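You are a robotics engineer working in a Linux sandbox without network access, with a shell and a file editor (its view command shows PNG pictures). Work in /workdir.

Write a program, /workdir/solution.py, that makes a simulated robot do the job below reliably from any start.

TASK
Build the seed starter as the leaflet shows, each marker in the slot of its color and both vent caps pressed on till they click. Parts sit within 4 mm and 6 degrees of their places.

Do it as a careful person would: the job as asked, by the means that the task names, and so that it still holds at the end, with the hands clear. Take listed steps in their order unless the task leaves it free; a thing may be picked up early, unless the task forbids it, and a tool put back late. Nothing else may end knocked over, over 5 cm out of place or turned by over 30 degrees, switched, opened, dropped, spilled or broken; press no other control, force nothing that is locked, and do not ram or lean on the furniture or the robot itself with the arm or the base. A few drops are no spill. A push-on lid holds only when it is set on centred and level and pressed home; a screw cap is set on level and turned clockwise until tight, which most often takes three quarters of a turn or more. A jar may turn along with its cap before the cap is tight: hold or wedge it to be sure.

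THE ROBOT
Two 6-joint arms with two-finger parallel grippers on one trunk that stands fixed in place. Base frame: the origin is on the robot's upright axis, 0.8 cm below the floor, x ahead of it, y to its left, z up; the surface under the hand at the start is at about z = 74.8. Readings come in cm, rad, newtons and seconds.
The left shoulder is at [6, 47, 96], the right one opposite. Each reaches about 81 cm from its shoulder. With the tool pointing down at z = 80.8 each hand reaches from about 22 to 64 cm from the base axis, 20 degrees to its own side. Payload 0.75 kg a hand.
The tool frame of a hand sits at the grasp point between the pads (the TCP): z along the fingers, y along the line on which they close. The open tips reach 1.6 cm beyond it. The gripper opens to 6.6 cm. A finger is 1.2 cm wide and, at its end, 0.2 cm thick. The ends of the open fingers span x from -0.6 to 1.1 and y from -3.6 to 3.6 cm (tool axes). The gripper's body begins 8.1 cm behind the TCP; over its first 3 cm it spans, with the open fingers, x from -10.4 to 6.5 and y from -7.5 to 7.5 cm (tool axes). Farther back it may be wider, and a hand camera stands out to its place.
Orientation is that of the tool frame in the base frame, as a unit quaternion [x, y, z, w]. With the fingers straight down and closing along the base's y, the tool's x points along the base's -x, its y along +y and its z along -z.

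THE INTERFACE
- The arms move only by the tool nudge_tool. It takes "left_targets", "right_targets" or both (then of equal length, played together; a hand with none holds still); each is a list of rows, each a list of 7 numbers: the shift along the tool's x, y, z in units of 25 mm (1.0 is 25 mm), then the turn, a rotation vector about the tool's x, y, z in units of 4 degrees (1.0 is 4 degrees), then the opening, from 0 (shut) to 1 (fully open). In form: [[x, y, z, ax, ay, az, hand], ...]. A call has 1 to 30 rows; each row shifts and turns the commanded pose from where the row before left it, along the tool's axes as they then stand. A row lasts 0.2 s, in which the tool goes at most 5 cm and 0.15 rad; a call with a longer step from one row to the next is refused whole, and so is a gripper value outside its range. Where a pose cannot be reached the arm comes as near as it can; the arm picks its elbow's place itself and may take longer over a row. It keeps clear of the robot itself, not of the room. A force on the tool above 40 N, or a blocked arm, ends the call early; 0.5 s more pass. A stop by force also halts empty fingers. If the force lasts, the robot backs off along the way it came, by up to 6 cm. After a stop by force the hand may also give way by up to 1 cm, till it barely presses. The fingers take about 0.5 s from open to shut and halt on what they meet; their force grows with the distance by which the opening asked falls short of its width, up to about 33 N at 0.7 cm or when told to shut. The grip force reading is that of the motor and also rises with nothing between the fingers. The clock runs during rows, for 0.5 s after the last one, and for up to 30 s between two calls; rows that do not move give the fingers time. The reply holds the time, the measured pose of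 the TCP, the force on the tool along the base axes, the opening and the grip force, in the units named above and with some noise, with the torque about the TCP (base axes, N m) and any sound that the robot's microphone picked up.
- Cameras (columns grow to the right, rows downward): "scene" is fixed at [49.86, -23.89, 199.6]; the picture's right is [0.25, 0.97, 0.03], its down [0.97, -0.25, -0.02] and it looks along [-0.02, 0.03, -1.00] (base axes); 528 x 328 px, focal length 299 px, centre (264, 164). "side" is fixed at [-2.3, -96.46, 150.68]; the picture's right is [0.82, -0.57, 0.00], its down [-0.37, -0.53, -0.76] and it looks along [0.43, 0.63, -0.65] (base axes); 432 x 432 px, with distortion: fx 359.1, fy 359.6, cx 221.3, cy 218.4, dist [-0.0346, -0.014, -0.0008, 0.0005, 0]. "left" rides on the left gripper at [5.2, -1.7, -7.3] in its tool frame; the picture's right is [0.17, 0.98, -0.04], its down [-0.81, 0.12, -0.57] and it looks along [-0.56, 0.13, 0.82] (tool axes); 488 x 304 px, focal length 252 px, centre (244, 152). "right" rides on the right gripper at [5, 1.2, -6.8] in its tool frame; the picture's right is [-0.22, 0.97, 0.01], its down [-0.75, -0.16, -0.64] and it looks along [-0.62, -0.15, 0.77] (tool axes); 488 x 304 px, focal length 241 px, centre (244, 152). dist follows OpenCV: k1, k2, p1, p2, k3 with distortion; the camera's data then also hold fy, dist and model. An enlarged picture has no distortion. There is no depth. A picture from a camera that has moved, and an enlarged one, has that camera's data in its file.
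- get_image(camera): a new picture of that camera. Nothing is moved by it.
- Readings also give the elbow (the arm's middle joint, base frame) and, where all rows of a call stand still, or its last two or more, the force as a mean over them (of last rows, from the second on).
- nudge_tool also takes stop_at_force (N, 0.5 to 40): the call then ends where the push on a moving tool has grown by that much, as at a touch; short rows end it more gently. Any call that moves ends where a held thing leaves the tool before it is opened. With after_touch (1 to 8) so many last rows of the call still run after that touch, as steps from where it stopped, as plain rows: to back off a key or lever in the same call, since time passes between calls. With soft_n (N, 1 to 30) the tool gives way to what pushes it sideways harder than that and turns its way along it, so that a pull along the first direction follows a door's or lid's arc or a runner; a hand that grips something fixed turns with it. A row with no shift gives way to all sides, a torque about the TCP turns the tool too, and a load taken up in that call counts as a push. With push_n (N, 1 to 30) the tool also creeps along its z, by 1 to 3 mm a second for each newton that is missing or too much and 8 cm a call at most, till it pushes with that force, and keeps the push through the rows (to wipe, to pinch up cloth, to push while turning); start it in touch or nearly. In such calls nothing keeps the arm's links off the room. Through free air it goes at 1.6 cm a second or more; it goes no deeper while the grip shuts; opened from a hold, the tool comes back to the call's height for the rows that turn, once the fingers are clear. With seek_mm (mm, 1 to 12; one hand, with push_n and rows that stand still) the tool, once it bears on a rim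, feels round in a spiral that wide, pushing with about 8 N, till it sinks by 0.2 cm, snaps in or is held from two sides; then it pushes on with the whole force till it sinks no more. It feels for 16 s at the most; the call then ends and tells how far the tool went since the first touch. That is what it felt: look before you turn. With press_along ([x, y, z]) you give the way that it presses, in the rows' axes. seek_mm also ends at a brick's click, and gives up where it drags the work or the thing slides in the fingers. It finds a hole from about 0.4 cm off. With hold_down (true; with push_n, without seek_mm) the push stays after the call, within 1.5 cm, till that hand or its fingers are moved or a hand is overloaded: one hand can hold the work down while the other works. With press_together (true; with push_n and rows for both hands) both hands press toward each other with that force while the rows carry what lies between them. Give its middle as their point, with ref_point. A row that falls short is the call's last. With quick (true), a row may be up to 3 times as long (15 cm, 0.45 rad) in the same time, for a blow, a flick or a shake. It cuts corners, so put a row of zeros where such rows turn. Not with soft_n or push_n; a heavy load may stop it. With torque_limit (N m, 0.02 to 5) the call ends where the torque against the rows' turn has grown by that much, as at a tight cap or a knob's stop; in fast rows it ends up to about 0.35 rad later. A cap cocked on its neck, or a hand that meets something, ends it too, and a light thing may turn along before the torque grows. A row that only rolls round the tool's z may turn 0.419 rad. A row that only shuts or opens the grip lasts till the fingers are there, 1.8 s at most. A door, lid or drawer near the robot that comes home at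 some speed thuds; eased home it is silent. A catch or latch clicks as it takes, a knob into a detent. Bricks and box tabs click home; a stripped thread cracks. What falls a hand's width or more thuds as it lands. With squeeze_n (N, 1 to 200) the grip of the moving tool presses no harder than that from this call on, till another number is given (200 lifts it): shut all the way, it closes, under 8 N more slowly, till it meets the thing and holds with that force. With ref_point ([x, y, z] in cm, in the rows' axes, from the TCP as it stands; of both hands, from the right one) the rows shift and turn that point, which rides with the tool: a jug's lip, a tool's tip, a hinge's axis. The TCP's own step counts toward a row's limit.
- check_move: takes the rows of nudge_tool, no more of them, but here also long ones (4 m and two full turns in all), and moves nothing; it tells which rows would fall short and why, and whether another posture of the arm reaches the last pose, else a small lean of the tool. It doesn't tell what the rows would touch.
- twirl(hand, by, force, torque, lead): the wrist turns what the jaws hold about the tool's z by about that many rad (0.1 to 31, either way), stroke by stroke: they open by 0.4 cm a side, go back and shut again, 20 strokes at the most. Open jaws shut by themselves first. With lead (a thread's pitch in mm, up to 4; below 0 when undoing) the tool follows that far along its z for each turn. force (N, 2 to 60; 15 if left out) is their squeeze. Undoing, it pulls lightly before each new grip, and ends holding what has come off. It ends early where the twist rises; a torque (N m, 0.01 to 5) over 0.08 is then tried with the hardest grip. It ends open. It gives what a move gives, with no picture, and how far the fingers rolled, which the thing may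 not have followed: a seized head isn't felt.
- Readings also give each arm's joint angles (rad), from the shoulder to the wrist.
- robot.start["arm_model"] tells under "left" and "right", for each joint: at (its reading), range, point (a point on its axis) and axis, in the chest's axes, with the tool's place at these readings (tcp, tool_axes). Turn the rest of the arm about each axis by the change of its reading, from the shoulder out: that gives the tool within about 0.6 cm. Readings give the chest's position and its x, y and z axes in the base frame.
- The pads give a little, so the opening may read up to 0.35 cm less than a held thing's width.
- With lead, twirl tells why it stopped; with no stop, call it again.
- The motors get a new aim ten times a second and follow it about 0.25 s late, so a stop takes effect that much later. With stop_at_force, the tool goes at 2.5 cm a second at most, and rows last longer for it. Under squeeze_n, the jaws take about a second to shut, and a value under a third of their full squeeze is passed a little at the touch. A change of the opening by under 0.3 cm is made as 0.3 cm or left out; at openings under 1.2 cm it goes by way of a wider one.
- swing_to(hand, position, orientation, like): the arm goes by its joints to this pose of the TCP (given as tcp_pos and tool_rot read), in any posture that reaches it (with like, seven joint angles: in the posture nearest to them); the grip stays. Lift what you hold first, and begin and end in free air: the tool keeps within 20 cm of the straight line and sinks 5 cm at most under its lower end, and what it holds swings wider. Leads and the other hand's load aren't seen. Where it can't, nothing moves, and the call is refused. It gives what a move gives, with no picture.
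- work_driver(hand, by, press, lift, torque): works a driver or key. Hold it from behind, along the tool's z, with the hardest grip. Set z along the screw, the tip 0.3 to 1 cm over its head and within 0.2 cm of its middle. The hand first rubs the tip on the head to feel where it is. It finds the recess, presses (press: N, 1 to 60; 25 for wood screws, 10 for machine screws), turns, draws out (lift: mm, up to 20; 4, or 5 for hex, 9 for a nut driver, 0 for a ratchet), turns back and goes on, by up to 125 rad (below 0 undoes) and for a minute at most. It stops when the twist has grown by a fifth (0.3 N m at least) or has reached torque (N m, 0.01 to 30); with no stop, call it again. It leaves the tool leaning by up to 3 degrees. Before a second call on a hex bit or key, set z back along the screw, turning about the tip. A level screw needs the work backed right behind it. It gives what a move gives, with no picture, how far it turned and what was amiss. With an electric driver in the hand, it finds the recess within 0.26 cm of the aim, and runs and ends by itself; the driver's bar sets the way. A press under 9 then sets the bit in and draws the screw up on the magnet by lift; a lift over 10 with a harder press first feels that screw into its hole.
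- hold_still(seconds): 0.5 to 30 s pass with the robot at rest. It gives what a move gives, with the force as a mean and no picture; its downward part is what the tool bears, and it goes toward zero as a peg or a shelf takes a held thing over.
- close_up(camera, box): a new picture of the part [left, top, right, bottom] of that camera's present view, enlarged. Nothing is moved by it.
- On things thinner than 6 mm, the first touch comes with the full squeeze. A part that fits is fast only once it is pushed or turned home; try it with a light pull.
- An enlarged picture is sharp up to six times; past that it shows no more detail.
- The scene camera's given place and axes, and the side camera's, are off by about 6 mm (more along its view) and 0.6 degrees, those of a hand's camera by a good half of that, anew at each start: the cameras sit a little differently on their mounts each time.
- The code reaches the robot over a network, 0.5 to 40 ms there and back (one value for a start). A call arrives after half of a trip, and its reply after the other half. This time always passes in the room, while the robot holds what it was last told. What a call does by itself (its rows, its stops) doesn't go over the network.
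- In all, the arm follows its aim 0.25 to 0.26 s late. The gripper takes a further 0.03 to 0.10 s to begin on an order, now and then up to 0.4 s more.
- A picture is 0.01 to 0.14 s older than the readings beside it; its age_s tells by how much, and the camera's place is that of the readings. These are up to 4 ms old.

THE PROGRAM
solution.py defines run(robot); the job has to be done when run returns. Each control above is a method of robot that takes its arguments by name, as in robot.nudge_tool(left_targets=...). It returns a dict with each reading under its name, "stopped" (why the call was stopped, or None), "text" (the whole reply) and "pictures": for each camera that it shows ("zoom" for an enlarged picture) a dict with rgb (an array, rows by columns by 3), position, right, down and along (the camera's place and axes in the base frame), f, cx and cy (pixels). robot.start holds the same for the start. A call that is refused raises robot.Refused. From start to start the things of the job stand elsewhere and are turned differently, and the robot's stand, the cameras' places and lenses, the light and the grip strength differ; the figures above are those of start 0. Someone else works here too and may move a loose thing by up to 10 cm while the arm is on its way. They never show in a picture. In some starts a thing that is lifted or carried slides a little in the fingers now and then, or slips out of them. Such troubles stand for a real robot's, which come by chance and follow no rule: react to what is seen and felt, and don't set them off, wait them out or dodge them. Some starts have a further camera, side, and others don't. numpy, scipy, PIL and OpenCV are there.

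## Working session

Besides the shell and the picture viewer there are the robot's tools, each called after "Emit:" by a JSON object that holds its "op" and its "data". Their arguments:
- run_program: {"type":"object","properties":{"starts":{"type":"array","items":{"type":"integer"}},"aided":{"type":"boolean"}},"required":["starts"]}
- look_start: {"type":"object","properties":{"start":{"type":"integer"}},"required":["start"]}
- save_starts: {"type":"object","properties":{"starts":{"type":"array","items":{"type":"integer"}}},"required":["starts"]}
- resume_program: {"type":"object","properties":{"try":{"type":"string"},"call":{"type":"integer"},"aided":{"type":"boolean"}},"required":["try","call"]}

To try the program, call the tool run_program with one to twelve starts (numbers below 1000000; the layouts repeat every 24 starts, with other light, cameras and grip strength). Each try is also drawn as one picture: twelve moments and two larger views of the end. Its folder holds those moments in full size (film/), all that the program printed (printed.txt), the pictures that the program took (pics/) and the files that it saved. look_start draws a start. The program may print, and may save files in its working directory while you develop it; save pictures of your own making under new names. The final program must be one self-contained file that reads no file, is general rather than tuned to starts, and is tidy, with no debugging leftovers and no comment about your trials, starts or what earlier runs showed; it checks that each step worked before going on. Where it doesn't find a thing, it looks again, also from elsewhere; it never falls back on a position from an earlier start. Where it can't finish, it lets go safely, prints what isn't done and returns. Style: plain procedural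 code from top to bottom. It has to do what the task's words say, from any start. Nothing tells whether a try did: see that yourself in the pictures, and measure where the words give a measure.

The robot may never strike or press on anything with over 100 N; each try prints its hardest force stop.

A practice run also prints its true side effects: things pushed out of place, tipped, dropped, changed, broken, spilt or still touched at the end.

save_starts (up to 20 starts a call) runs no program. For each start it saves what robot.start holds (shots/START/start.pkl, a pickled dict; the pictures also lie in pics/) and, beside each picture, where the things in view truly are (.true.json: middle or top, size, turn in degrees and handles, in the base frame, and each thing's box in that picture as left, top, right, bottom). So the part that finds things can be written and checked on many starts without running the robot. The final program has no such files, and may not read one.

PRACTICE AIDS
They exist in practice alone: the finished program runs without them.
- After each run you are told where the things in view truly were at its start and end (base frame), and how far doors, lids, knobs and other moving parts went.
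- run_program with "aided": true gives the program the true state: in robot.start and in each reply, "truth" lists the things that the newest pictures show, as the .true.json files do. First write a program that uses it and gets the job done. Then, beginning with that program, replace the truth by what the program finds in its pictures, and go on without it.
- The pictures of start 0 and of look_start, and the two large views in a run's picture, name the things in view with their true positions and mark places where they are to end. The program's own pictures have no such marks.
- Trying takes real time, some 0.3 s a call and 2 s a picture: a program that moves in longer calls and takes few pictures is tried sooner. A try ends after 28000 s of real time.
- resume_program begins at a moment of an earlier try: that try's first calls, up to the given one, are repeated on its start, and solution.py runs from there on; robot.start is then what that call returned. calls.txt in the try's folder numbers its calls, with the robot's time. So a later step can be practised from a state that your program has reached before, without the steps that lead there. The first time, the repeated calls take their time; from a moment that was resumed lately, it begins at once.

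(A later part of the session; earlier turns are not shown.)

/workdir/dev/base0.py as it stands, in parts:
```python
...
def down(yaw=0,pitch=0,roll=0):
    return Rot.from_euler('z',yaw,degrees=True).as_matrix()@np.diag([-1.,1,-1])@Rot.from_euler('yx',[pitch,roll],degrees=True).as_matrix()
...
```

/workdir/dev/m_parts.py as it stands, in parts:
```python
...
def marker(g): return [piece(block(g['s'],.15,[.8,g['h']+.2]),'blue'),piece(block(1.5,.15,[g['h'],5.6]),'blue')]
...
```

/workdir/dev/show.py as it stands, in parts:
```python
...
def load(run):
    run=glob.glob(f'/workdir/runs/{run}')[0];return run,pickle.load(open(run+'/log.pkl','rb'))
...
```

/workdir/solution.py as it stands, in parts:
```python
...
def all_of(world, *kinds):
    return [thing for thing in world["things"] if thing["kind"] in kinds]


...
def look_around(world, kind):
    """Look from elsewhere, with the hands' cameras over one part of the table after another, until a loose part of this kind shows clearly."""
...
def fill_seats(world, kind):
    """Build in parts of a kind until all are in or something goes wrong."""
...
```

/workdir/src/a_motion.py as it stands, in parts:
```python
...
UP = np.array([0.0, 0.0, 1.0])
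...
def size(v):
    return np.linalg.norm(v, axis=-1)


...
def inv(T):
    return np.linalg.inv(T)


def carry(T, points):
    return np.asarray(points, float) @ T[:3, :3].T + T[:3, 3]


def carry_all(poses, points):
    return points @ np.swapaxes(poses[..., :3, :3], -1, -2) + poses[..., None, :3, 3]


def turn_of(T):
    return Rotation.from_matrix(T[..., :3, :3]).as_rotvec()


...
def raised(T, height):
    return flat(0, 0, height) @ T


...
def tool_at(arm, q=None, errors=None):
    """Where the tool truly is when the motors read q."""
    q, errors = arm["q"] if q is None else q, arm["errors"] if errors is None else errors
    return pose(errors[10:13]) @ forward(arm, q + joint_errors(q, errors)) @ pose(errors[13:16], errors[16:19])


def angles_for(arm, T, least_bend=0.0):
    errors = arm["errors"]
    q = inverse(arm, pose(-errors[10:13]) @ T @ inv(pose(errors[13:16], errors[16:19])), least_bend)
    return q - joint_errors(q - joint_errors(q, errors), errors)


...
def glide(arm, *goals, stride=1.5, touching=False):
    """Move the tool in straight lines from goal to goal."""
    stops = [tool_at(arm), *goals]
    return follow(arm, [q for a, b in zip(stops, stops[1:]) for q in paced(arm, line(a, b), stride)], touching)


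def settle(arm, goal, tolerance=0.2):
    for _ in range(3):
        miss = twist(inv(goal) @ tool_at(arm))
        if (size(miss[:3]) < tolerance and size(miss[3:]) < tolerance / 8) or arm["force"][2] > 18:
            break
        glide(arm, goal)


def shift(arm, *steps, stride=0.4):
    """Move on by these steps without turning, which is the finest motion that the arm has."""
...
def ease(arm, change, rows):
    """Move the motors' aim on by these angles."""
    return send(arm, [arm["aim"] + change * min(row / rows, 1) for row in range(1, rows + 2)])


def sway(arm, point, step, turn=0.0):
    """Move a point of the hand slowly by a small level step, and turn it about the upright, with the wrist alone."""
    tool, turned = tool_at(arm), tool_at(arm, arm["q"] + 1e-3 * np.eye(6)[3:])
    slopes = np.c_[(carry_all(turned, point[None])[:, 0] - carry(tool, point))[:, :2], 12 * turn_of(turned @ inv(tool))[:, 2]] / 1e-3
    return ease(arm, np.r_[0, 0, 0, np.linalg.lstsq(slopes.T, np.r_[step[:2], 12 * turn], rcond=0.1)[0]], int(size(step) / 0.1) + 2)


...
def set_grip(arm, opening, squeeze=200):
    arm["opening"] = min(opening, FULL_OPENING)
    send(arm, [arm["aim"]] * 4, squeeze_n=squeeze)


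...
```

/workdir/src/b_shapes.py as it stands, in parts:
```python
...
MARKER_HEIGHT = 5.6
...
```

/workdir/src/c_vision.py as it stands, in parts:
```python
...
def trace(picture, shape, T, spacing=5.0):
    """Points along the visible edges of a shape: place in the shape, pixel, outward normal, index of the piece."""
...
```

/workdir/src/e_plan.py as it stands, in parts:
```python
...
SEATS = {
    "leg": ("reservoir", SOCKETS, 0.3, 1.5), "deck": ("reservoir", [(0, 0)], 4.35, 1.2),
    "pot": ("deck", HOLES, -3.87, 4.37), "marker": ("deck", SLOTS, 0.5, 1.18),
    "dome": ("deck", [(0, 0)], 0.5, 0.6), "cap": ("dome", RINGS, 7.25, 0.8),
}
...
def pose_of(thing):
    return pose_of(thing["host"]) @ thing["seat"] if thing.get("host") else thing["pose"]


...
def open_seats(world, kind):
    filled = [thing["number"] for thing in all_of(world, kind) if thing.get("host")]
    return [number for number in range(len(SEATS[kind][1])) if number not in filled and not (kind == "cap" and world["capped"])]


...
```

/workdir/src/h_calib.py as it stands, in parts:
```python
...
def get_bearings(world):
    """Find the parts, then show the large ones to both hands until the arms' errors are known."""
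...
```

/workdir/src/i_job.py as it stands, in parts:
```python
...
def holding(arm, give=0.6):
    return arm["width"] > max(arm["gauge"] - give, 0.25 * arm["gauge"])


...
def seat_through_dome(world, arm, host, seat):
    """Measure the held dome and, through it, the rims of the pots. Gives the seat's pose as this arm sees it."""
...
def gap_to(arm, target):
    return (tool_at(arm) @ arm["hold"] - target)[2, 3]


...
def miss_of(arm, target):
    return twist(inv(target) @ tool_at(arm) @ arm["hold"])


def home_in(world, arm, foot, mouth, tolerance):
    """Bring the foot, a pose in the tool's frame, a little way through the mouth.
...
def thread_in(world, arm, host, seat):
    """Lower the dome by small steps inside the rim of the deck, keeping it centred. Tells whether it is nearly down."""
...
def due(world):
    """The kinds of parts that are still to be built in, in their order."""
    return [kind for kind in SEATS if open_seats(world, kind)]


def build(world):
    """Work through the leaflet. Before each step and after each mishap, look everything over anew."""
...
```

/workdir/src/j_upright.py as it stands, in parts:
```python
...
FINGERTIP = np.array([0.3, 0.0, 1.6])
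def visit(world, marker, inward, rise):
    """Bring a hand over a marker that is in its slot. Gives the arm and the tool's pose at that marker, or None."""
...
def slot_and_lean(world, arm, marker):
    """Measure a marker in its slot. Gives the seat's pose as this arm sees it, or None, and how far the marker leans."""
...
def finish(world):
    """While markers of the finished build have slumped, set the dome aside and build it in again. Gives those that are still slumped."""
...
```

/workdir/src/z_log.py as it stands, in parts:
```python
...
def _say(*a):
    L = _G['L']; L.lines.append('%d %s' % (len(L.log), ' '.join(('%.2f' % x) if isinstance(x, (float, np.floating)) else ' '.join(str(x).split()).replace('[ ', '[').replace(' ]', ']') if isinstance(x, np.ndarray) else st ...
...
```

```bash
cd /workdir && rm -rf bak/src13 && cp -r src bak/src13 && ./ed <<'E'
ed('j', ('# A marker has play', 'FINGERTIP'), '''# A marker has play in its slot and, when jolted, slumps by about 0.11 rad. It stands steady when it is straight, and when it rests
# against a wall at a moderate lean; in between, it teeters on an edge of its foot.
STRAIGHT, RESTING, SLUMPED = 0.011, 0.033, 0.068
''',
'''    for gap in (0.9, stop + 0.2, stop, stop):''', '''    for gap in (0.9, 0.3, 0.1, -0.02, -0.02):''',
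'''def push_marker(world, arm, marker, target, side, stop):
    """Push a marker slowly with the finger on this side, until that finger is so far short of the middle of the slot."""''',
'''def push_marker(world, arm, marker, target, side):
    """Push a marker slowly with the finger on this side, until that finger is over the middle of the slot."""''',
'''side * (0.9 - stop) * target''', '''side * 0.9 * target''',
('def straighten', 'def seated_markers'), '''def straighten(world, marker, tries):
    """Set a marker upright and, for so many tries, steady as well. Tells whether it had to be touched."""
    plan = visit(world, marker, 0, 0.9)
    if not plan:
        return False
    arm = plan["arm"]
    for attempt in range(tries + 6):
        target, lean = slot_and_lean(world, arm, marker)
        teetering = attempt < tries and STRAIGHT < abs(lean) < RESTING
        if abs(lean) < SLUMPED and not teetering:
            break
        settle(arm, raised(target, 0.9) @ plan["grip"], 0.3)
        push_marker(world, arm, marker, target, np.sign(-lean if teetering else lean))
    if attempt:
        glide(arm, raised(tool_at(arm), 2.5))
    return attempt > 0


''',
'for tries in (8, 4, 0, 0):', 'for tries in (3, 1, 0, 0):',
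'return max(shares)[1] > UPRIGHT', 'return max(shares)[1] > SLUMPED',
'(-0.11, -0.04, 0, 0.04, 0.11)', '(-0.11, -0.06, 0, 0.06, 0.11)')
ed('i', ('def ease_into', 'def lookout'), '''def thread_in(world, arm, host, seat):
    """Lower the dome by small steps inside the rim of the deck, keeping it centred. Tells whether it is nearly down."""
    near_rim = 0
    for step in range(40):
        if step % 3 == 0 or gap_to(arm, target) < 0.8:
            target = seat_through_dome(world, arm, host, seat)
        miss = miss_of(arm, target)
        inside = miss[2] + abs(miss[3:5]) @ [8.5, 12] < 0.55
        near_rim += miss[2] < 0.78 and not inside
        if miss[2] < 0.95: _say('   lean step', (100 * miss[[0, 1, 5, 3, 4, 2]] * [1, 1, 12, 8.5, 12, 1]).round().astype(int))
        if (inside and miss[2] < 0.25) or near_rim > 6 or not holding(arm):
            break
        if inside or size(miss[[0, 1, 5]] * [1, 1, 10]) < 0.09 + 0.25 * max(0, miss[2] - 1):
            shift(arm, -0.18 * UP)
        else:
            sway(arm, arm["hold"][:3, 3], -0.6 * target[:3, :2] @ miss[:2], -0.6 * miss[5])
    return inside


def ease_into(world, arm, host, seat, target):
    """Lower the dome round the markers without jolting the deck, and release it just over its seat. Tells whether it has got there."""
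    heights = (5.5, 4.5, 3.5, 2.6, 2.0, 1.6)
    if not home_in(world, arm, arm["hold"], raised(target, MARKER_HEIGHT * world["scale"] + 1.2), 0.12):
        return False
    for attempt in range(4):
        for height in heights[4 * bool(attempt):]:
            if not ease(arm, angles_for(arm, raised(target, height) @ inv(arm["hold"])) - arm["q"], 4) or gap_to(arm, target) > height + 1.2:
                return False
            if height == 4.5:
                target = seat_through_dome(world, arm, host, seat)
        set_grip(arm, 0.0, 3)
        if not holding(arm) or thread_in(world, arm, host, seat):
            set_grip(arm, arm["gauge"] + 1.2)
            _say('   lean dropped', attempt)
            return True
        target = arm["offset"] @ pose_of(host) @ seat
        glide(arm, raised(target, 3.2) @ inv(arm["hold"]), raised(target, 2.6) @ inv(arm["hold"]), stride=0.6)
        set_grip(arm, 0.0)
    return False


''')
E
grep -n "FLAT\|UPRIGHT" src/*.py; ./mke
```

```text
(no output)
```

Emit:
{"op": "resume_program", "data": {"try": "052_start121", "call": 715, "aided": true}}

```text
start 121: the program ran to its end; ended at 2422 s after 1154 calls; force stops 0; side effects: none; picture: runs/070_start121/film.png
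truly, at the start (base frame, cm): water reservoir middle [55.4, -1.9, 75.2], turned 21.0 degrees; deck leg middle [45.5, -17.0, 76.2], turned -149.0 degrees; deck leg middle [38.4, -14.7, 76.2], turned -141.0 degrees; deck leg middle [39.0, -39.8, 76.2], turned -147.0 degrees; deck leg middle [38.0, -32.1, 76.2], turned -177.0 degrees; pot deck middle [64.5, 32.2, 75.0], turned -69.0 degrees; sown pot middle [33.6, 25.9, 76.7], turned 4.0 degrees; tomato marker middle [44.8, -36.7, 77.2], turned -69.0 degrees; sown pot middle [47.1, 26.7, 76.7], turned -57.0 degrees; squash marker middle [40.5, -25.6, 77.2], turned -69.0 degrees; sown pot middle [29.0, 38.0, 76.7], turned -142.0 degrees; basil marker middle [47.4, -44.2, 77.2], turned -69.0 degrees; sown pot middle [48.4, 17.0, 76.7], turned 171.0 degrees; carrot marker middle [41.9, -29.3, 77.2], turned -69.0 degrees; sown pot middle [36.5, 14.7, 76.7], turned -12.0 degrees; radish marker middle [45.9, -40.5, 77.2], turned -69.0 degrees
truly, at the end (base frame, cm): water reservoir middle [43.8, -4.7, 75.2], turned 15.0 degrees; deck leg middle [34.8, -10.7, 76.6], turned -103.0 degrees; deck leg middle [54.5, -5.3, 76.6], turned -139.0 degrees; deck leg middle [52.8, 1.2, 76.6], turned -85.0 degrees; deck leg middle [33.0, -4.1, 76.6], turned -174.0 degrees; pot deck middle [43.7, -4.7, 79.1], turned -165.0 degrees; sown pot middle [36.4, -3.0, 77.1], turned 6.0 degrees; tomato marker middle [51.6, -9.5, 81.0], turned 15.0 degrees; sown pot middle [38.4, -9.6, 77.1], turned -102.0 degrees; squash marker middle [45.4, -11.1, 81.0], turned 15.0 degrees; sown pot middle [44.5, -7.9, 77.1], turned 114.0 degrees; basil marker middle [39.1, -12.8, 81.0], turned 15.0 degrees; sown pot middle [49.0, 0.4, 77.1], turned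 153.0 degrees; carrot marker middle [48.0, 3.7, 81.0], turned 15.0 degrees; sown pot middle [50.9, -6.3, 77.1], turned -12.0 degrees; radish marker middle [41.8, 2.0, 81.0], turned 15.0 degrees
The seed starter is built.
```

```bash
cd /workdir; python3 dev/cyc.py 070_121 | cut -c1-420; python3 dev/pushes.py 070_121 | tail -2 | cut -c1-1500
```

```text
070_121: lS <66666-> yS rS bu pS oS
 21 dome> w4.08 <22222-> pushes 22
 365 dome w4.08 87 75 74 73 77 73 71 71 78 76 66 63 63 <22322-> 59 <22622-> 60 61 82 <23622-> 82 74 46 46 43 44 36 31 21 drop@2 <26622-> lS yS ru bS pu ou
 502 dome> w4.08 <22333-> pushes 6
 637 dome w4.08 90 88 88 91 90 89 91 90 87 88 85 85 89 89 95 89 87 84 82 82 85 83 83 65 59 58 59 54 57 58 78 82 83 80 82 79 74 76 76 75 74 68 39 <33666-> 83 68 69 71 54 51 31 22 drop@2 lS yu ru bu pS oS
 814 dome> w4.08 <23222-> pushes 18
 1072 dome w4.08 78 81 70 60 58 58 41 29 18 drop@0 <23322-> lu yu ru bu pu ou END 1154 1715s
-0.24:6>-5.7(6) -0.24:5>-5.5(None) -0.21:6>-5.3(6) -0.18:6>-5.5(6) -0.17:6>-5.6(None) -0.16:6>-5.5(6) -0.16:6>-5.5(None) -0.16:6>-5.5(None) -0.15:5>-5.6(6) -0.15:6>-5.6(6) -0.15:6>-5.6(6) -0.14:6>-5.4(6) -0.13:6>-5.4(6) -0.12:6>-5.7(None) -0.11:6>-3.0(3) -0.10:6>-2.7(None) -0.09:6>-5.4(6) -0.09:5>-2.8(None) -0.08:5>-5.8(6) -0.08:6>-5.7(None) -0.07:6>-5.4(6) -0.07:6>-5.6(None) -0.06:6>-5.4(6) -0.06:6>-3.0(3) -0.06:6>-2.1(2) -0.06:6>-5.7(None) -0.05:6>-5.8(6) -0.04:6>-2.9(3) -0.04:6>-5.6(6) -0.04:1>2.1(2) -0.04:6>-2.4(2) -0.04:5>-2.2(2) -0.03:6>-2.1(2) -0.03:2>2.7(3) -0.03:6>-2.1(2) -0.02:5>-5.7(6) -0.02:6>-5.5(6) -0.02:6>-2.0(2) -0.01:6>-2.0(2) -0.00:6>-1.5(None) -0.00:2>2.1(2) 0.01:6>-1.9(2) 0.01:6>-1.8(2) 0.01:5>-1.5(1) 0.03:6>-1.3(1) 0.03:6>-1.9(2)
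6:97 6:100 6:97 None:96![48 43 63 96 54] 6:100 6:100 6:100 6:100 2:100 None:83![83 74 64 51 51] 2:94 2:96 6:99 3:100 3:99 None:83![46 49 63 83 52] 6:91 6:83 3:100 3:100 2:98 None:81![47 45 67 81 79] 2:94 2:89
```

```bash
cd /workdir && V=1 python3 dev/cyc.py 070_121 | grep "dome w" | tr -d '[' | sed 's/] /;/g' | cut -c1-1500; grep -n "def pot_rims" -A12 src/*.py; grep -n "^SEATS" -A8 src/*.py
```

```text
 365 dome w4.08 -30 -17 0 -5 10 87;-2 7 -2 2 -2 75;0 11 -2 3 -3 74;0 11 -2 3 -4 73;11 4 -2 2 -8 77;-20 -14 0 -3 3 73;-19 -11 1 -3 4 71;10 -1 -1 0 -8 71;-11 -9 -4 -2 1 78;-11 -9 -3 -2 1 76;-20 -14 0 -4 5 66;-21 -13 1 -4 6 63;23 16 -1 3 -9 63;<22322-> 1 2 0 -1 0 59;<22622-> 6 5 0 0 -2 60;21 13 2 2 -9 61;10 1 -1 1 -8 82;<23622-> 10 1 -1 1 -8 82;4 -1 1 0 -5 74;-4 -6 -1 -1 -3 46;6 -1 0 0 -8 46;-9 -15 0 -3 -2 43;-9 -16 1 -3 -2 44;-4 -13 1 -3 -3 36;7 -6 1 -1 -7 31;15 -2 1 0 -10 21;drop@2 <26622-> lS yS ru bS pu ou
 637 dome w4.08 -8 -4 5 0 -3 90;-9 -5 5 0 -3 88;-10 -5 1 0 -3 88;-9 -5 1 0 -3 91;-20 -9 -3 -1 -2 90;10 4 -5 2 -14 89;25 15 -4 5 -17 91;7 15 0 5 -11 90;11 0 1 1 -12 87;12 0 2 1 -12 88;-9 -4 2 0 -7 85;-17 -7 2 -1 -2 85;-10 -7 2 -1 -2 89;-25 -12 2 -3 2 89;14 13 0 4 -14 95;-17 -11 2 -3 -1 89;11 -6 -5 -1 -11 87;9 -6 -3 0 -10 84;8 -7 -5 -1 -11 82;5 15 2 6 -8 82;-32 -13 5 -2 7 85;11 11 3 4 -11 83;11 11 3 4 -11 83;-1 4 2 3 -7 65;-11 -4 -1 2 -3 59;-10 -4 -2 3 -3 58;-10 -5 -1 2 -3 59;5 0 -2 2 -11 54;16 5 -2 5 -15 57;17 4 -2 5 -14 58;24 6 -5 0 -11 78;-5 -5 -3 -3 2 82;2 -1 -3 -2 -2 83;10 9 -3 0 -7 80;14 7 -4 0 -8 82;-2 -5 -2 -3 -1 79;-2 -8 -4 -3 1 74;-2 -9 -4 -3 1 76;8 -3 -4 -2 -5 76;2 6 -2 1 -1 75;9 12 -2 2 -4 74;9 13 0 3 -5 68;-15 26 1 30 -1 39;<33666-> 1 7 5 4 -7 83;2 8 4 4 -9 68;-2 -6 6 0 -7 69;-1 -6 6 0 -8 71;2 -3 6 1 -10 54;6 0 6 2 -12 51;2 -3 5 2 -11 31;5 -1 6 3 -13 22;drop@2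 lS yu ru bu pS oS
 1072 dome w4.08 0 3 -4 7 -5 78;13 8 -5 8 -9 81;-10 2 7 5 -1 70;-9 -4 6 2 3 60;-9 -3 6 3 3 58;-9 -4 6 3 3 58;5 0 -1 4 -2 41;1 -4 -1 3 -1 29;6 -1 -1 4 -2 18;drop@0 <23322-> lu yu ru bu pu ou END 1154 1715s
src/g_look.py:41:def pot_rims(world, host):
src/g_look.py-42-    """The tops of the pots that are in a part, which sit true enough to go by."""
src/g_look.py-43-    return [part for pot in all_of(world, "pot") if pot.get("host") is host for part in moved(shape_of(world, pot)[1:], pot["seat"])]
src/g_look.py-44-
src/g_look.py-45-
src/g_look.py-46-def with_pots(world, host):
src/g_look.py-47-    return shape_of(world, host) + pot_rims(world, host)
src/g_look.py-48-
src/g_look.py-49-
src/g_look.py-50-def hide_built(world, picture, host):
src/g_look.py-51-    for thing in built_on(world, host):
src/g_look.py-52-        if thing["kind"] != "pot":
src/g_look.py-53-            hide(picture, showing(world, thing), pose_of(thing))
src/e_plan.py:4:SEATS = {
src/e_plan.py-5-    "leg": ("reservoir", SOCKETS, 0.3, 1.5), "deck": ("reservoir", [(0, 0)], 4.35, 1.2),
src/e_plan.py-6-    "pot": ("deck", HOLES, -3.87, 4.37), "marker": ("deck", SLOTS, 0.5, 1.18),
src/e_plan.py-7-    "dome": ("deck", [(0, 0)], 0.5, 0.6), "cap": ("dome", RINGS, 7.25, 0.8),
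src/e_plan.py-8-}
src/e_plan.py-9-APPROACH = {kind: (MARKER_HEIGHT if kind == "dome" else seat[3]) + 2 for kind, seat in SEATS.items()}
src/e_plan.py-10-# A pot is held so far down that it has to be let go a little above its seat.
src/e_plan.py-11-DROP = {"pot": 1.0}
src/e_plan.py-12-PINCH = np.array([0.3, 0.0, 0.9])
```

```bash
cd /workdir && python3 - <<'E'
import sys;sys.path.insert(0,'/workdir/dev')
from show import *
run,L=load('070_start121')
idx=[int(l.split()[0]) for l in open(run+'/trace.txt') if 'lean step' in l and 637<int(l.split()[0])<814]
a0=q0=None
for i in range(idx[0]-1,idx[24]):
    c=L['log'][i]
    if 'aim' not in c:continue
    s='left' if 'left_targets' in c['kw'] else 'right'
    J=np.array(c['r'][s+'_joint angles'])
    if a0 is None:a0,q0,J0=c['aim'],c['q'],J;print(q0.round(2),J0,((a0-q0)*1e3).round())
    print(*((c['aim']-a0)*1e3).round().astype(int),'|',*((c['q']-q0)*1e3).round().astype(int),'|',*((J-J0)*1e3).round().astype(int))
E
```

```text
[ 0.79  0.96  0.77  0.17  1.33 -1.11] [ 0.796  0.761  0.     0.963  0.164  1.325 -1.107] [  2. -20.   1.   3.  -5.   7.]
0 0 0 0 0 0 | 0 0 0 0 0 0 | 0 0 0 0 0 0 0
0 0 0 0 -2 2 | 0 0 0 0 0 3 | 0 0 0 0 0 0 4
0 0 0 0 -4 3 | 0 0 0 0 0 3 | 0 0 0 0 0 0 4
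0 0 0 0 -7 3 | 1 -3 5 -1 -1 8 | 0 0 0 0 0 3 7
0 0 0 -1 -11 1 | 1 -2 4 -3 -11 9 | 0 0 0 0 -2 -9 7
0 0 0 0 -9 -2 | 1 -1 1 -2 -14 9 | 0 2 0 0 -2 -13 7
0 0 0 0 -3 -3 | 1 -2 2 1 -9 4 | 0 2 0 0 4 -7 2
0 0 0 -2 0 -2 | 0 -1 2 -3 -7 3 | 0 2 0 0 -3 -7 2
0 0 0 -1 2 -1 | 0 -1 2 -3 -7 3 | 0 2 0 0 -3 -7 2
0 0 0 0 4 0 | 1 -2 4 -2 -5 3 | 0 0 0 0 0 -2 2
0 0 0 0 2 0 | 0 0 1 0 1 3 | 0 0 0 0 0 0 2
0 0 0 -1 -2 1 | 0 0 1 0 1 3 | 0 0 0 0 0 0 2
0 0 0 -1 -4 2 | 1 -1 1 -1 6 4 | 0 0 0 0 0 5 2
0 0 0 -1 -10 2 | 1 -2 1 0 -10 4 | 0 0 0 -1 2 -9 2
0 0 0 -2 -6 2 | 1 -1 0 0 -9 4 | 0 0 0 -1 2 -9 2
0 0 0 -3 -1 4 | 1 -1 1 -3 4 5 | 0 0 0 0 -2 3 2
0 0 0 -3 -5 5 | 0 -1 1 -6 -6 10 | 0 0 0 -1 -5 -6 7
0 0 0 -1 -4 2 | 0 -1 3 -6 -7 9 | 0 0 0 0 -5 -7 7
0 0 0 1 -3 0 | 0 -1 3 -6 -7 9 | 0 0 0 0 -5 -7 7
0 0 0 4 -2 -3 | 1 -1 4 1 -12 3 | 0 2 0 2 4 -11 2
0 0 0 1 0 -1 | 0 -2 3 1 6 1 | 0 0 0 2 2 7 2
0 0 0 0 -7 1 | 1 -1 2 -1 -10 3 | 0 2 0 2 0 -9 2
0 0 0 -1 -4 3 | 1 -1 2 -1 -10 3 | 0 2 0 2 0 -9 2
0 0 0 -2 -1 5 | 0 0 9 1 -13 1 | 0 2 0 7 0 -13 2
0 1 4 -1 -6 4 | 0 -1 13 1 -14 5 | 0 2 0 11 0 -13 4
```

```bash
cd /workdir && ./ed <<'E'
ed('a', ('def sway', 'def jaw_width'), '''def sway(arm, point, step, turn=0.0, sink=0.0):
    """Move a point of the hand slowly by a small level step, and turn it about the upright, with the wrist alone; the arm may sink meanwhile."""
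    tool, turned = tool_at(arm), tool_at(arm, arm["q"] + 1e-3 * np.eye(6)[3:])
    slopes = np.c_[(carry_all(turned, point[None])[:, 0] - carry(tool, point))[:, :2], 12 * turn_of(turned @ inv(tool))[:, 2]] / 1e-3
    wrist = np.linalg.lstsq(slopes.T, np.r_[step[:2], 12 * turn], rcond=0.1)[0]
    return ease(arm, np.r_[0, 0, 0, wrist] + angles_for(arm, raised(tool, -sink)) - angles_for(arm, tool), int(size(step) / 0.1) + 2)


''')
ed('j', ('def push_marker', 'def straighten'), '''def push_marker(world, arm, marker, target, side):
    """Push a marker slowly with the finger on this side, until that finger is over the middle of the slot."""
    for gap in (0.9, 0.25, 0.02, 0.04):
        left = side * carry(inv(target) @ tool_at(arm), FINGERTIP)[1] + arm["width"] / 2 - gap
        if left > 0.04:
            sway(arm, FINGERTIP, -side * left * target[:3, 1])
        if gap > 0.5:
            seen, clear = slot_and_lean(world, arm, marker)[0], arm["aim"]
            target = target if seen is None else seen
    _say('   lean face', side * carry(inv(target) @ tool_at(arm), FINGERTIP)[1] + arm["width"] / 2)
    ease(arm, clear - arm["aim"], 3)


''',
'for tries in (3, 1, 0, 0):', 'for tries in (2, 0, 0, 0) if world["capped"] else (0,):',
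'for attempt in range(7):', 'for attempt in range(9):', 'attempt == 6', 'attempt == 8')
ed('i', ('def thread_in', 'def lookout'), '''def thread_in(world, arm, host, seat):
    """Lower the dome by small steps inside the rim of the deck, keeping it centred. Tells whether it has got inside."""
    near_rim = sunk = 0
    for _ in range(30):
        target = seat_through_dome(world, arm, host, seat)
        miss = miss_of(arm, target)
        inside = miss[2] + abs(miss[3:5]) @ [8.5, 12] < 0.55
        near_rim += miss[2] < 0.75 and not inside
        sunk += miss[2] < 0.3
        if miss[2] < 0.95: _say('   lean step', (100 * miss[[0, 1, 5, 3, 4, 2]] * [1, 1, 12, 8.5, 12, 1]).round().astype(int))
        if miss[2] < 0.16 or sunk > 2 or near_rim > 8 or not holding(arm):
            break
        centred = size(miss[[0, 1, 5]] * [1, 1, 10]) < 0.11 + 0.3 * max(0, miss[2] - 0.8)
        sway(arm, arm["hold"][:3, 3], -0.35 * target[:3, :2] @ miss[:2], -0.35 * miss[5], 0.14 * (inside or centred))
    return inside


def ease_into(world, arm, host, seat, target):
    """Lower the dome round the markers without jolting the deck, and release it just over its seat. Tells whether it has got there."""
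    if not home_in(world, arm, arm["hold"], raised(target, MARKER_HEIGHT * world["scale"] + 1.2), 0.12):
        return False
    for heights in [(5.5, 4.5, 3.5, 2.6, 2.0, 1.5)] + [(2.0, 1.5)] * 3:
        for height in heights:
            if not ease(arm, angles_for(arm, raised(target, height) @ inv(arm["hold"])) - arm["q"], 4) or gap_to(arm, target) > height + 1.2:
                return False
            if height in (4.5, 2.0):
                target = seat_through_dome(world, arm, host, seat)
        if not holding(arm) or thread_in(world, arm, host, seat):
            set_grip(arm, 0.0, 2)
            set_grip(arm, arm["gauge"] + 1.2)
            _say('   lean dropped', 0)
            return True
        glide(arm, *(raised(target, height) @ inv(arm["hold"]) for height in (3.2, 2.6)), stride=0.6)
    return False


''')
ed('y', '''    try:
        if get_bearings(world):
            build(world)
            finish(world)''', '''    slumped = []
    try:
        if get_bearings(world):
            build(world)
            slumped = finish(world)''',
('    missing = [', None) if 0 else '''    missing = [f"{len(open_seats(world, kind))} x {kind}" for kind in SEATS if open_seats(world, kind)]
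    print("Not built in: " + ", ".join(missing) if missing else "The seed starter is built.")''',
'''    faults = [f"{len(open_seats(world, kind))} x {kind} not built in" for kind in due(world)] + [f"the {marker['colour']} marker leans" for marker in slumped]
    print("Not done: " + ", ".join(faults) if faults else "The seed starter is built.")''')
E
./mk; grep -n "capped" src/*.py | cut -c1-200
```

```text
src/b_shapes.py:96:def dome_shape(capped):
src/b_shapes.py:98:    vent = moved(cap_shape(), flat(0, 0, 7.25)) if capped else ring_shape()
src/b_shapes.py:121:              "dome": lambda: dome_shape(world["capped"]), "marker": lambda: marker_shape(thing["colour"])}
src/e_plan.py:75:    return [number for number in range(len(SEATS[kind][1])) if number not in filled and not (kind == "cap" and world["capped"])]
src/e_plan.py:103:        wobbly = kind == "dome" and world["capped"] and yaw != CROSSWISE
src/i_job.py:493:        gently = kind == "dome" and world["capped"] and attempt < 3
src/j_upright.py:73:    for tries in (2, 0, 0, 0) if world["capped"] else (0,):
src/j_upright.py:99:        world.update(capped=True, things=[thing for thing in world["things"] if thing["kind"] != "cap"])
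src/y_run.py:5:             "scale": 1.0, "things": [], "racked": list(COLOURS), "vacant": [], "dropped": set(), "paints": {}, "capped": False}
```

```bash
cd /workdir && ./ed <<'E'
ed('i', '''        kind = due(world)[0]
        rounds[kind] += 1
        if rounds[kind] % 3 == 0:
            look_around(world, kind if all_of(world, "reservoir") else "reservoir")
        if world["stack seen"] and all_of(world, SEATS[kind][0]):
            fill_seats(world, kind)
''', '''        for kind in due(world)[:1]:
            rounds[kind] += 1
            if rounds[kind] % 3 == 0:
                look_around(world, kind if all_of(world, "reservoir") else "reservoir")
            if world["stack seen"] and all_of(world, SEATS[kind][0]):
                fill_seats(world, kind)
''')
E
./mk; tail -3 solution.py | cut -c1-100
```

```text
        st = dict(L.start); st['pictures'] = {c: dict(p) for c, p in st['pictures'].items()}
        _pickle.dump(dict(log=L.log, notes=L.notes, fits=L.fits, worlds=L.worlds, start=st), open('l
        open('trace.txt', 'w').write('\n'.join(L.lines) + '\n')
```

Emit:
{"op": "run_program", "data": {"starts": [123,124,125,126,127,128], "aided": true}}

```text
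start 123: the program ran to its end; ended at 4323 s after 3382 calls; force stops 0; side effects: none; picture: runs/071_start123/film.png
truly, at the start (base frame, cm): water reservoir middle [44.9, -0.2, 75.5], turned -88.0 degrees; deck leg middle [64.9, 1.1, 76.6], turned 59.0 degrees; deck leg middle [36.6, -28.3, 76.6], turned -8.0 degrees; deck leg middle [38.9, -18.1, 76.6], turned 126.0 degrees; deck leg middle [56.4, -34.0, 76.6], turned -105.0 degrees; pot deck middle [47.8, 32.6, 75.3], turned -84.0 degrees; sown pot middle [29.7, 5.2, 77.1], turned 78.0 degrees; tomato marker middle [49.2, -33.6, 77.6], turned -99.0 degrees; sown pot middle [32.7, 19.1, 77.1], turned -87.0 degrees; squash marker middle [51.1, -21.0, 77.6], turned -99.0 degrees; sown pot middle [25.8, 38.6, 77.1], turned 17.0 degrees; basil marker middle [47.6, -41.9, 77.6], turned -99.0 degrees; sown pot middle [60.2, 15.5, 77.1], turned 73.0 degrees; carrot marker middle [50.4, -25.2, 77.6], turned -99.0 degrees; sown pot middle [26.5, 27.7, 77.1], turned -105.0 degrees; radish marker middle [48.2, -37.7, 77.6], turned -99.0 degrees
truly, at the end (base frame, cm): water reservoir middle [42.3, -0.3, 75.5], turned -110.0 degrees; deck leg middle [49.5, 8.7, 77.0], turned 59.0 degrees; deck leg middle [42.0, -11.7, 77.0], turned 26.0 degrees; deck leg middle [35.2, -9.2, 77.0], turned 135.0 degrees; deck leg middle [42.7, 11.2, 77.0], turned -29.0 degrees; pot deck middle [42.4, -0.2, 79.7], turned -110.0 degrees; sown pot middle [43.5, -7.9, 77.5], turned 97.0 degrees; tomato marker middle [51.5, 3.8, 81.7], turned 70.0 degrees; sown pot middle [36.6, -5.2, 77.5], turned -73.0 degrees; squash marker middle [49.1, -2.7, 81.7], turned -110.0 degrees; sown pot middle [41.4, 7.5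, 77.5], turned -12.0 degrees; basil marker middle [46.7, -9.1, 81.7], turned -110.0 degrees; sown pot middle [45.9, -1.5, 77.5], turned 79.0 degrees; carrot marker middle [37.7, 8.8, 81.7], turned -110.0 degrees; sown pot middle [39.0, 1.2, 77.5], turned -106.0 degrees; radish marker middle [35.6, 2.3, 81.7], turned -111.0 degrees
Not done: the blue marker leans, the red marker leans, the orange marker leans

start 124: the program ran to its end; ended at 3856 s after 2931 calls; force stops 0; side effects: none; picture: runs/071_start124/film.png
truly, at the start (base frame, cm): water reservoir middle [57.5, 1.1, 76.4], turned 16.0 degrees; deck leg middle [51.9, -28.4, 77.5], turned -155.0 degrees; deck leg middle [38.4, -20.6, 77.5], turned -106.0 degrees; deck leg middle [36.9, 5.2, 77.5], turned -89.0 degrees; deck leg middle [55.6, -32.1, 77.5], turned -20.0 degrees; pot deck middle [56.6, 48.1, 76.2], turned -179.0 degrees; sown pot middle [27.8, 49.6, 78.0], turned 53.0 degrees; tomato marker middle [43.9, -23.2, 78.5], turned -73.0 degrees; sown pot middle [32.5, 15.5, 78.0], turned 167.0 degrees; squash marker middle [40.3, -11.2, 78.5], turned -73.0 degrees; sown pot middle [40.1, 34.4, 78.0], turned -162.0 degrees; basil marker middle [42.7, -19.2, 78.5], turned -73.0 degrees; sown pot middle [31.7, 34.1, 78.0], turned -58.0 degrees; carrot marker middle [41.5, -15.2, 78.5], turned -73.0 degrees; sown pot middle [52.3, 19.9, 78.0], turned -97.0 degrees; radish marker middle [46.3, -31.2, 78.5], turned -73.0 degrees
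truly, at the end (base frame, cm): water reservoir middle [46.0, 5.3, 76.4], turned 59.0 degrees; deck leg middle [43.6, -5.7, 77.9], turned -148.0 degrees; deck leg middle [37.5, -2.1, 77.9], turned -111.0 degrees; deck leg middle [48.5, 16.4, 77.9], turned -4.0 degrees; deck leg middle [54.6, 12.8, 77.9], turned 85.0 degrees; pot deck middle [46.0, 5.3, 80.6], turned 59.0 degrees; sown pot middle [46.4, 12.9, 78.4], turned 50.0 degrees; tomato marker middle [36.6, 3.1, 82.6], turned -121.0 degrees; sown pot middle [49.1, 3.5, 78.4], turned 179.0 degrees; squash marker middle [40.1, 8.9, 82.6], turned -121.0 degrees; sown pot middle [43.0, 7.2, 78.4], turned -166.0 degrees; basil marker middle [43.2, 14.9, 82.6], turned 59.0 degrees; sown pot middle [39.4, 1.4, 78.4], turned -94.0 degrees; carrot marker middle [48.8, -4.3, 82.6], turned -121.0 degrees; sown pot middle [45.6, -2.3, 78.4], turned -147.0 degrees; radish marker middle [52.4, 1.5, 82.6], turned -121.0 degrees
Not done: the orange marker leans, the pink marker leans, the red marker leans, the yellow marker leans, the lime marker leans

start 125: the program ran to its end; ended at 4217 s after 3553 calls; force stops 0; side effects: none; picture: runs/071_start125/film.png
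truly, at the start (base frame, cm): water reservoir middle [55.4, 5.5, 75.7], turned 171.0 degrees; deck leg middle [36.2, -2.2, 76.8], turned -118.0 degrees; deck leg middle [46.0, -32.6, 76.8], turned -29.0 degrees; deck leg middle [59.1, -7.7, 76.8], turned 10.0 degrees; deck leg middle [43.8, -39.0, 76.8], turned 162.0 degrees; pot deck middle [53.0, 37.2, 75.6], turned -63.0 degrees; sown pot middle [29.2, 19.3, 77.2], turned -125.0 degrees; tomato marker middle [47.7, -22.2, 77.7], turned -75.0 degrees; sown pot middle [34.3, 9.7, 77.2], turned 69.0 degrees; squash marker middle [44.6, -10.8, 77.7], turned -75.0 degrees; sown pot middle [25.5, 31.9, 77.2], turned 93.0 degrees; basil marker middle [49.5, -29.8, 77.7], turned -75.0 degrees; sown pot middle [39.9, 22.9, 77.2], turned -38.0 degrees; carrot marker middle [45.6, -14.6, 77.7], turned -75.0 degrees; sown pot middle [36.9, 34.3, 77.2], turned -94.0 degrees; radish marker middle [48.5, -26.0, 77.7], turned -75.0 degrees
truly, at the end (base frame, cm): water reservoir middle [40.4, 1.2, 75.7], turned -154.0 degrees; deck leg middle [48.1, 8.6, 77.1], turned -77.0 degrees; deck leg middle [32.8, -6.2, 77.1], turned -19.0 degrees; deck leg middle [51.0, 2.5, 77.1], turned 17.0 degrees; deck leg middle [29.9, -0.1, 77.1], turned -145.0 degrees; pot deck middle [40.5, 1.3, 79.7], turned 25.0 degrees; sown pot middle [36.1, -4.5, 77.6], turned -115.0 degrees; tomato marker middle [31.9, 4.4, 81.5], turned -155.0 degrees; sown pot middle [41.9, -1.8, 77.6], turned 9.0 degrees; squash marker middle [37.6, 7.1, 81.5], turned -155.0 degrees; sown pot middle [39.1, 4.3, 77.6], turned 81.0 degrees; basil marker middle [43.4, 9.8, 81.5], turned -155.0 degrees; sown pot middle [44.8, 7.0, 77.6], turned -42.0 degrees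; carrot marker middle [37.6, -7.8, 81.5], turned -155.0 degrees; sown pot middle [33.3, 1.7, 77.6], turned -105.0 degrees; radish marker middle [43.2, -4.7, 81.5], turned -155.0 degrees
Not done: the orange marker leans, the pink marker leans, the blue marker leans, the red marker leans, the yellow marker leans, the lime marker leans

start 126: the program ran to its end; ended at 4664 s after 3675 calls; force stops 0; side effects: none; picture: runs/071_start126/film.png
truly, at the start (base frame, cm): water reservoir middle [47.6, 4.3, 75.7], turned -110.0 degrees; deck leg middle [38.1, -28.9, 76.8], turned -152.0 degrees; deck leg middle [59.9, -4.3, 76.8], turned 46.0 degrees; deck leg middle [26.1, -26.5, 76.8], turned 68.0 degrees; deck leg middle [25.2, -17.4, 76.8], turned 34.0 degrees; pot deck middle [71.4, 37.3, 75.5], turned 178.0 degrees; sown pot middle [37.4, 20.5, 77.3], turned 75.0 degrees; tomato marker middle [31.0, -28.6, 77.9], turned -108.0 degrees; sown pot middle [54.2, 24.6, 77.3], turned -5.0 degrees; squash marker middle [35.0, -16.1, 77.9], turned -108.0 degrees; sown pot middle [47.1, 36.3, 77.3], turned -115.0 degrees; basil marker middle [28.0, -36.8, 77.9], turned -108.0 degrees; sown pot middle [46.1, 26.4, 77.3], turned -90.0 degrees; carrot marker middle [33.6, -20.3, 77.9], turned -108.0 degrees; sown pot middle [49.8, 51.5, 77.3], turned 66.0 degrees; radish marker middle [29.3, -32.7, 77.9], turned -108.0 degrees
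truly, at the end (base frame, cm): water reservoir middle [40.2, -1.5, 75.7], turned -119.0 degrees; deck leg middle [38.0, -13.2, 77.2], turned -20.0 degrees; deck leg middle [49.0, 6.5, 77.2], turned 105.0 degrees; deck leg middle [31.5, -9.5, 77.2], turned 69.0 degrees; deck leg middle [42.4, 10.2, 77.2], turned -14.0 degrees; pot deck middle [40.3, -1.4, 80.0], turned 60.0 degrees; sown pot middle [40.5, 6.6, 77.8], turned 60.0 degrees; tomato marker middle [30.0, -3.8, 82.1], turned -120.0 degrees; sown pot middle [33.4, -5.7, 77.8], turned -38.0 degrees; squash marker middle [33.8, 2.2, 82.1], turned -119.0 degrees; sown pot middle [36.9, 0.4, 77.8], turned -128.0 degrees; basil marker middle [37.4, 8.4, 82.1], turned -120.0 degrees; sown pot middle [47.0, 2.8, 77.8], turned -123.0 degrees; carrot marker middle [43.3, -11.3, 82.1], turned -120.0 degrees; sown pot middle [43.4, -3.3, 77.8], turned 16.0 degrees; radish marker middle [46.9, -5.2, 82.1], turned -120.0 degrees
Not done: the red marker leans

start 127: the program ran to its end; ended at 3092 s after 2488 calls; force stops 0; side effects: none; picture: runs/071_start127/film.png
truly, at the start (base frame, cm): water reservoir middle [52.9, 4.1, 74.8], turned -90.0 degrees; deck leg middle [39.4, -19.2, 76.0], turned 117.0 degrees; deck leg middle [36.0, 5.1, 76.0], turned -166.0 degrees; deck leg middle [55.8, -36.5, 76.0], turned 68.0 degrees; deck leg middle [55.9, -22.7, 76.0], turned -45.0 degrees; pot deck middle [63.4, 39.0, 74.6], turned 94.0 degrees; sown pot middle [38.4, 12.5, 76.5], turned 94.0 degrees; tomato marker middle [44.3, -27.3, 77.0], turned -98.0 degrees; sown pot middle [42.0, 44.2, 76.5], turned -40.0 degrees; squash marker middle [45.9, -14.7, 77.0], turned -98.0 degrees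; sown pot middle [32.5, 46.8, 76.5], turned 127.0 degrees; basil marker middle [42.8, -35.7, 77.0], turned -98.0 degrees; sown pot middle [45.2, 22.0, 76.5], turned -147.0 degrees; carrot marker middle [45.4, -18.9, 77.0], turned -98.0 degrees; sown pot middle [68.9, 11.7, 76.5], turned 131.0 degrees; radish marker middle [43.4, -31.5, 77.0], turned -98.0 degrees
truly, at the end (base frame, cm): water reservoir middle [37.9, 3.1, 74.8], turned -86.0 degrees; deck leg middle [42.3, -7.6, 76.4], turned 122.0 degrees; deck leg middle [35.0, -8.0, 76.4], turned -131.0 degrees; deck leg middle [40.9, 14.2, 76.4], turned 158.0 degrees; deck leg middle [33.7, 13.8, 76.4], turned 13.0 degrees; pot deck middle [38.0, 3.2, 79.1], turned 94.0 degrees; sown pot middle [34.9, -3.8, 76.9], turned 84.0 degrees; tomato marker middle [31.1, -4.1, 81.1], turned -86.0 degrees; sown pot middle [41.3, 10.4, 76.9], turned -60.0 degrees; squash marker middle [30.8, 2.7, 81.1], turned -86.0 degrees; sown pot middle [34.4, 3.0, 76.9], turned 133.0 degrees; basil marker middle [30.2, 9.6, 81.1], turned -86.0 degrees; sown pot middle [34.0, 9.9, 76.9], turned -149.0 degrees; carrot marker middle [45.9, -3.1, 81.1], turned -86.0 degrees; sown pot middle [42.1, -3.3, 76.9], turned 139.0 degrees; radish marker middle [45.4, 3.7, 81.1], turned -86.0 degrees
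The seed starter is built.

start 128: the program ran to its end; ended at 4528 s after 3669 calls; force stops 0; side effects: none; picture: runs/071_start128/film.png
truly, at the start (base frame, cm): water reservoir middle [48.0, 0.6, 75.2], turned 70.0 degrees; deck leg middle [66.0, -8.4, 76.2], turned 91.0 degrees; deck leg middle [63.1, -4.2, 76.2], turned -112.0 degrees; deck leg middle [45.3, -23.3, 76.2], turned 169.0 degrees; deck leg middle [27.1, -15.5, 76.2], turned 146.0 degrees; pot deck middle [67.1, 28.9, 75.0], turned 174.0 degrees; sown pot middle [31.7, 18.9, 76.7], turned -94.0 degrees; tomato marker middle [28.8, -34.2, 77.2], turned -103.0 degrees; sown pot middle [49.8, 26.7, 76.7], turned 62.0 degrees; squash marker middle [32.0, -22.7, 77.2], turned -106.0 degrees; sown pot middle [34.4, 8.6, 76.7], turned 105.0 degrees; basil marker middle [26.6, -41.9, 77.2], turned -106.0 degrees; sown pot middle [36.1, 31.0, 76.7], turned 0.0 degrees; carrot marker middle [31.0, -26.6, 77.2], turned -106.0 degrees; sown pot middle [39.8, 20.6, 76.7], turned -75.0 degrees; radish marker middle [27.7, -38.1, 77.2], turned -106.0 degrees
truly, at the end (base frame, cm): water reservoir middle [38.3, -0.5, 75.2], turned 68.0 degrees; deck leg middle [45.3, 7.8, 76.6], turned 149.0 degrees; deck leg middle [38.9, 10.3, 76.6], turned -121.0 degrees; deck leg middle [31.3, -8.7, 76.6], turned 169.0 degrees; deck leg middle [37.6, -11.2, 76.6], turned 132.0 degrees; pot deck middle [38.3, -0.4, 79.2], turned 68.0 degrees; sown pot middle [37.4, 7.0, 77.1], turned -103.0 degrees; tomato marker middle [29.4, -3.8, 81.1], turned -113.0 degrees; sown pot middle [39.1, -7.7, 77.1], turned 5.0 degrees; squash marker middle [32.0, 2.1, 81.1], turned -111.0 degrees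; sown pot middle [41.5, -1.6, 77.1], turned 75.0 degrees; basil marker middle [34.4, 8.1, 81.1], turned 68.0 degrees; sown pot middle [43.8, 4.4, 77.1], turned 23.0 degrees; carrot marker middle [42.3, -8.9, 81.1], turned -112.0 degrees; sown pot middle [32.7, -5.0, 77.1], turned -120.0 degrees; radish marker middle [44.7, -2.9, 81.1], turned -112.0 degrees
The seed starter is built.
```

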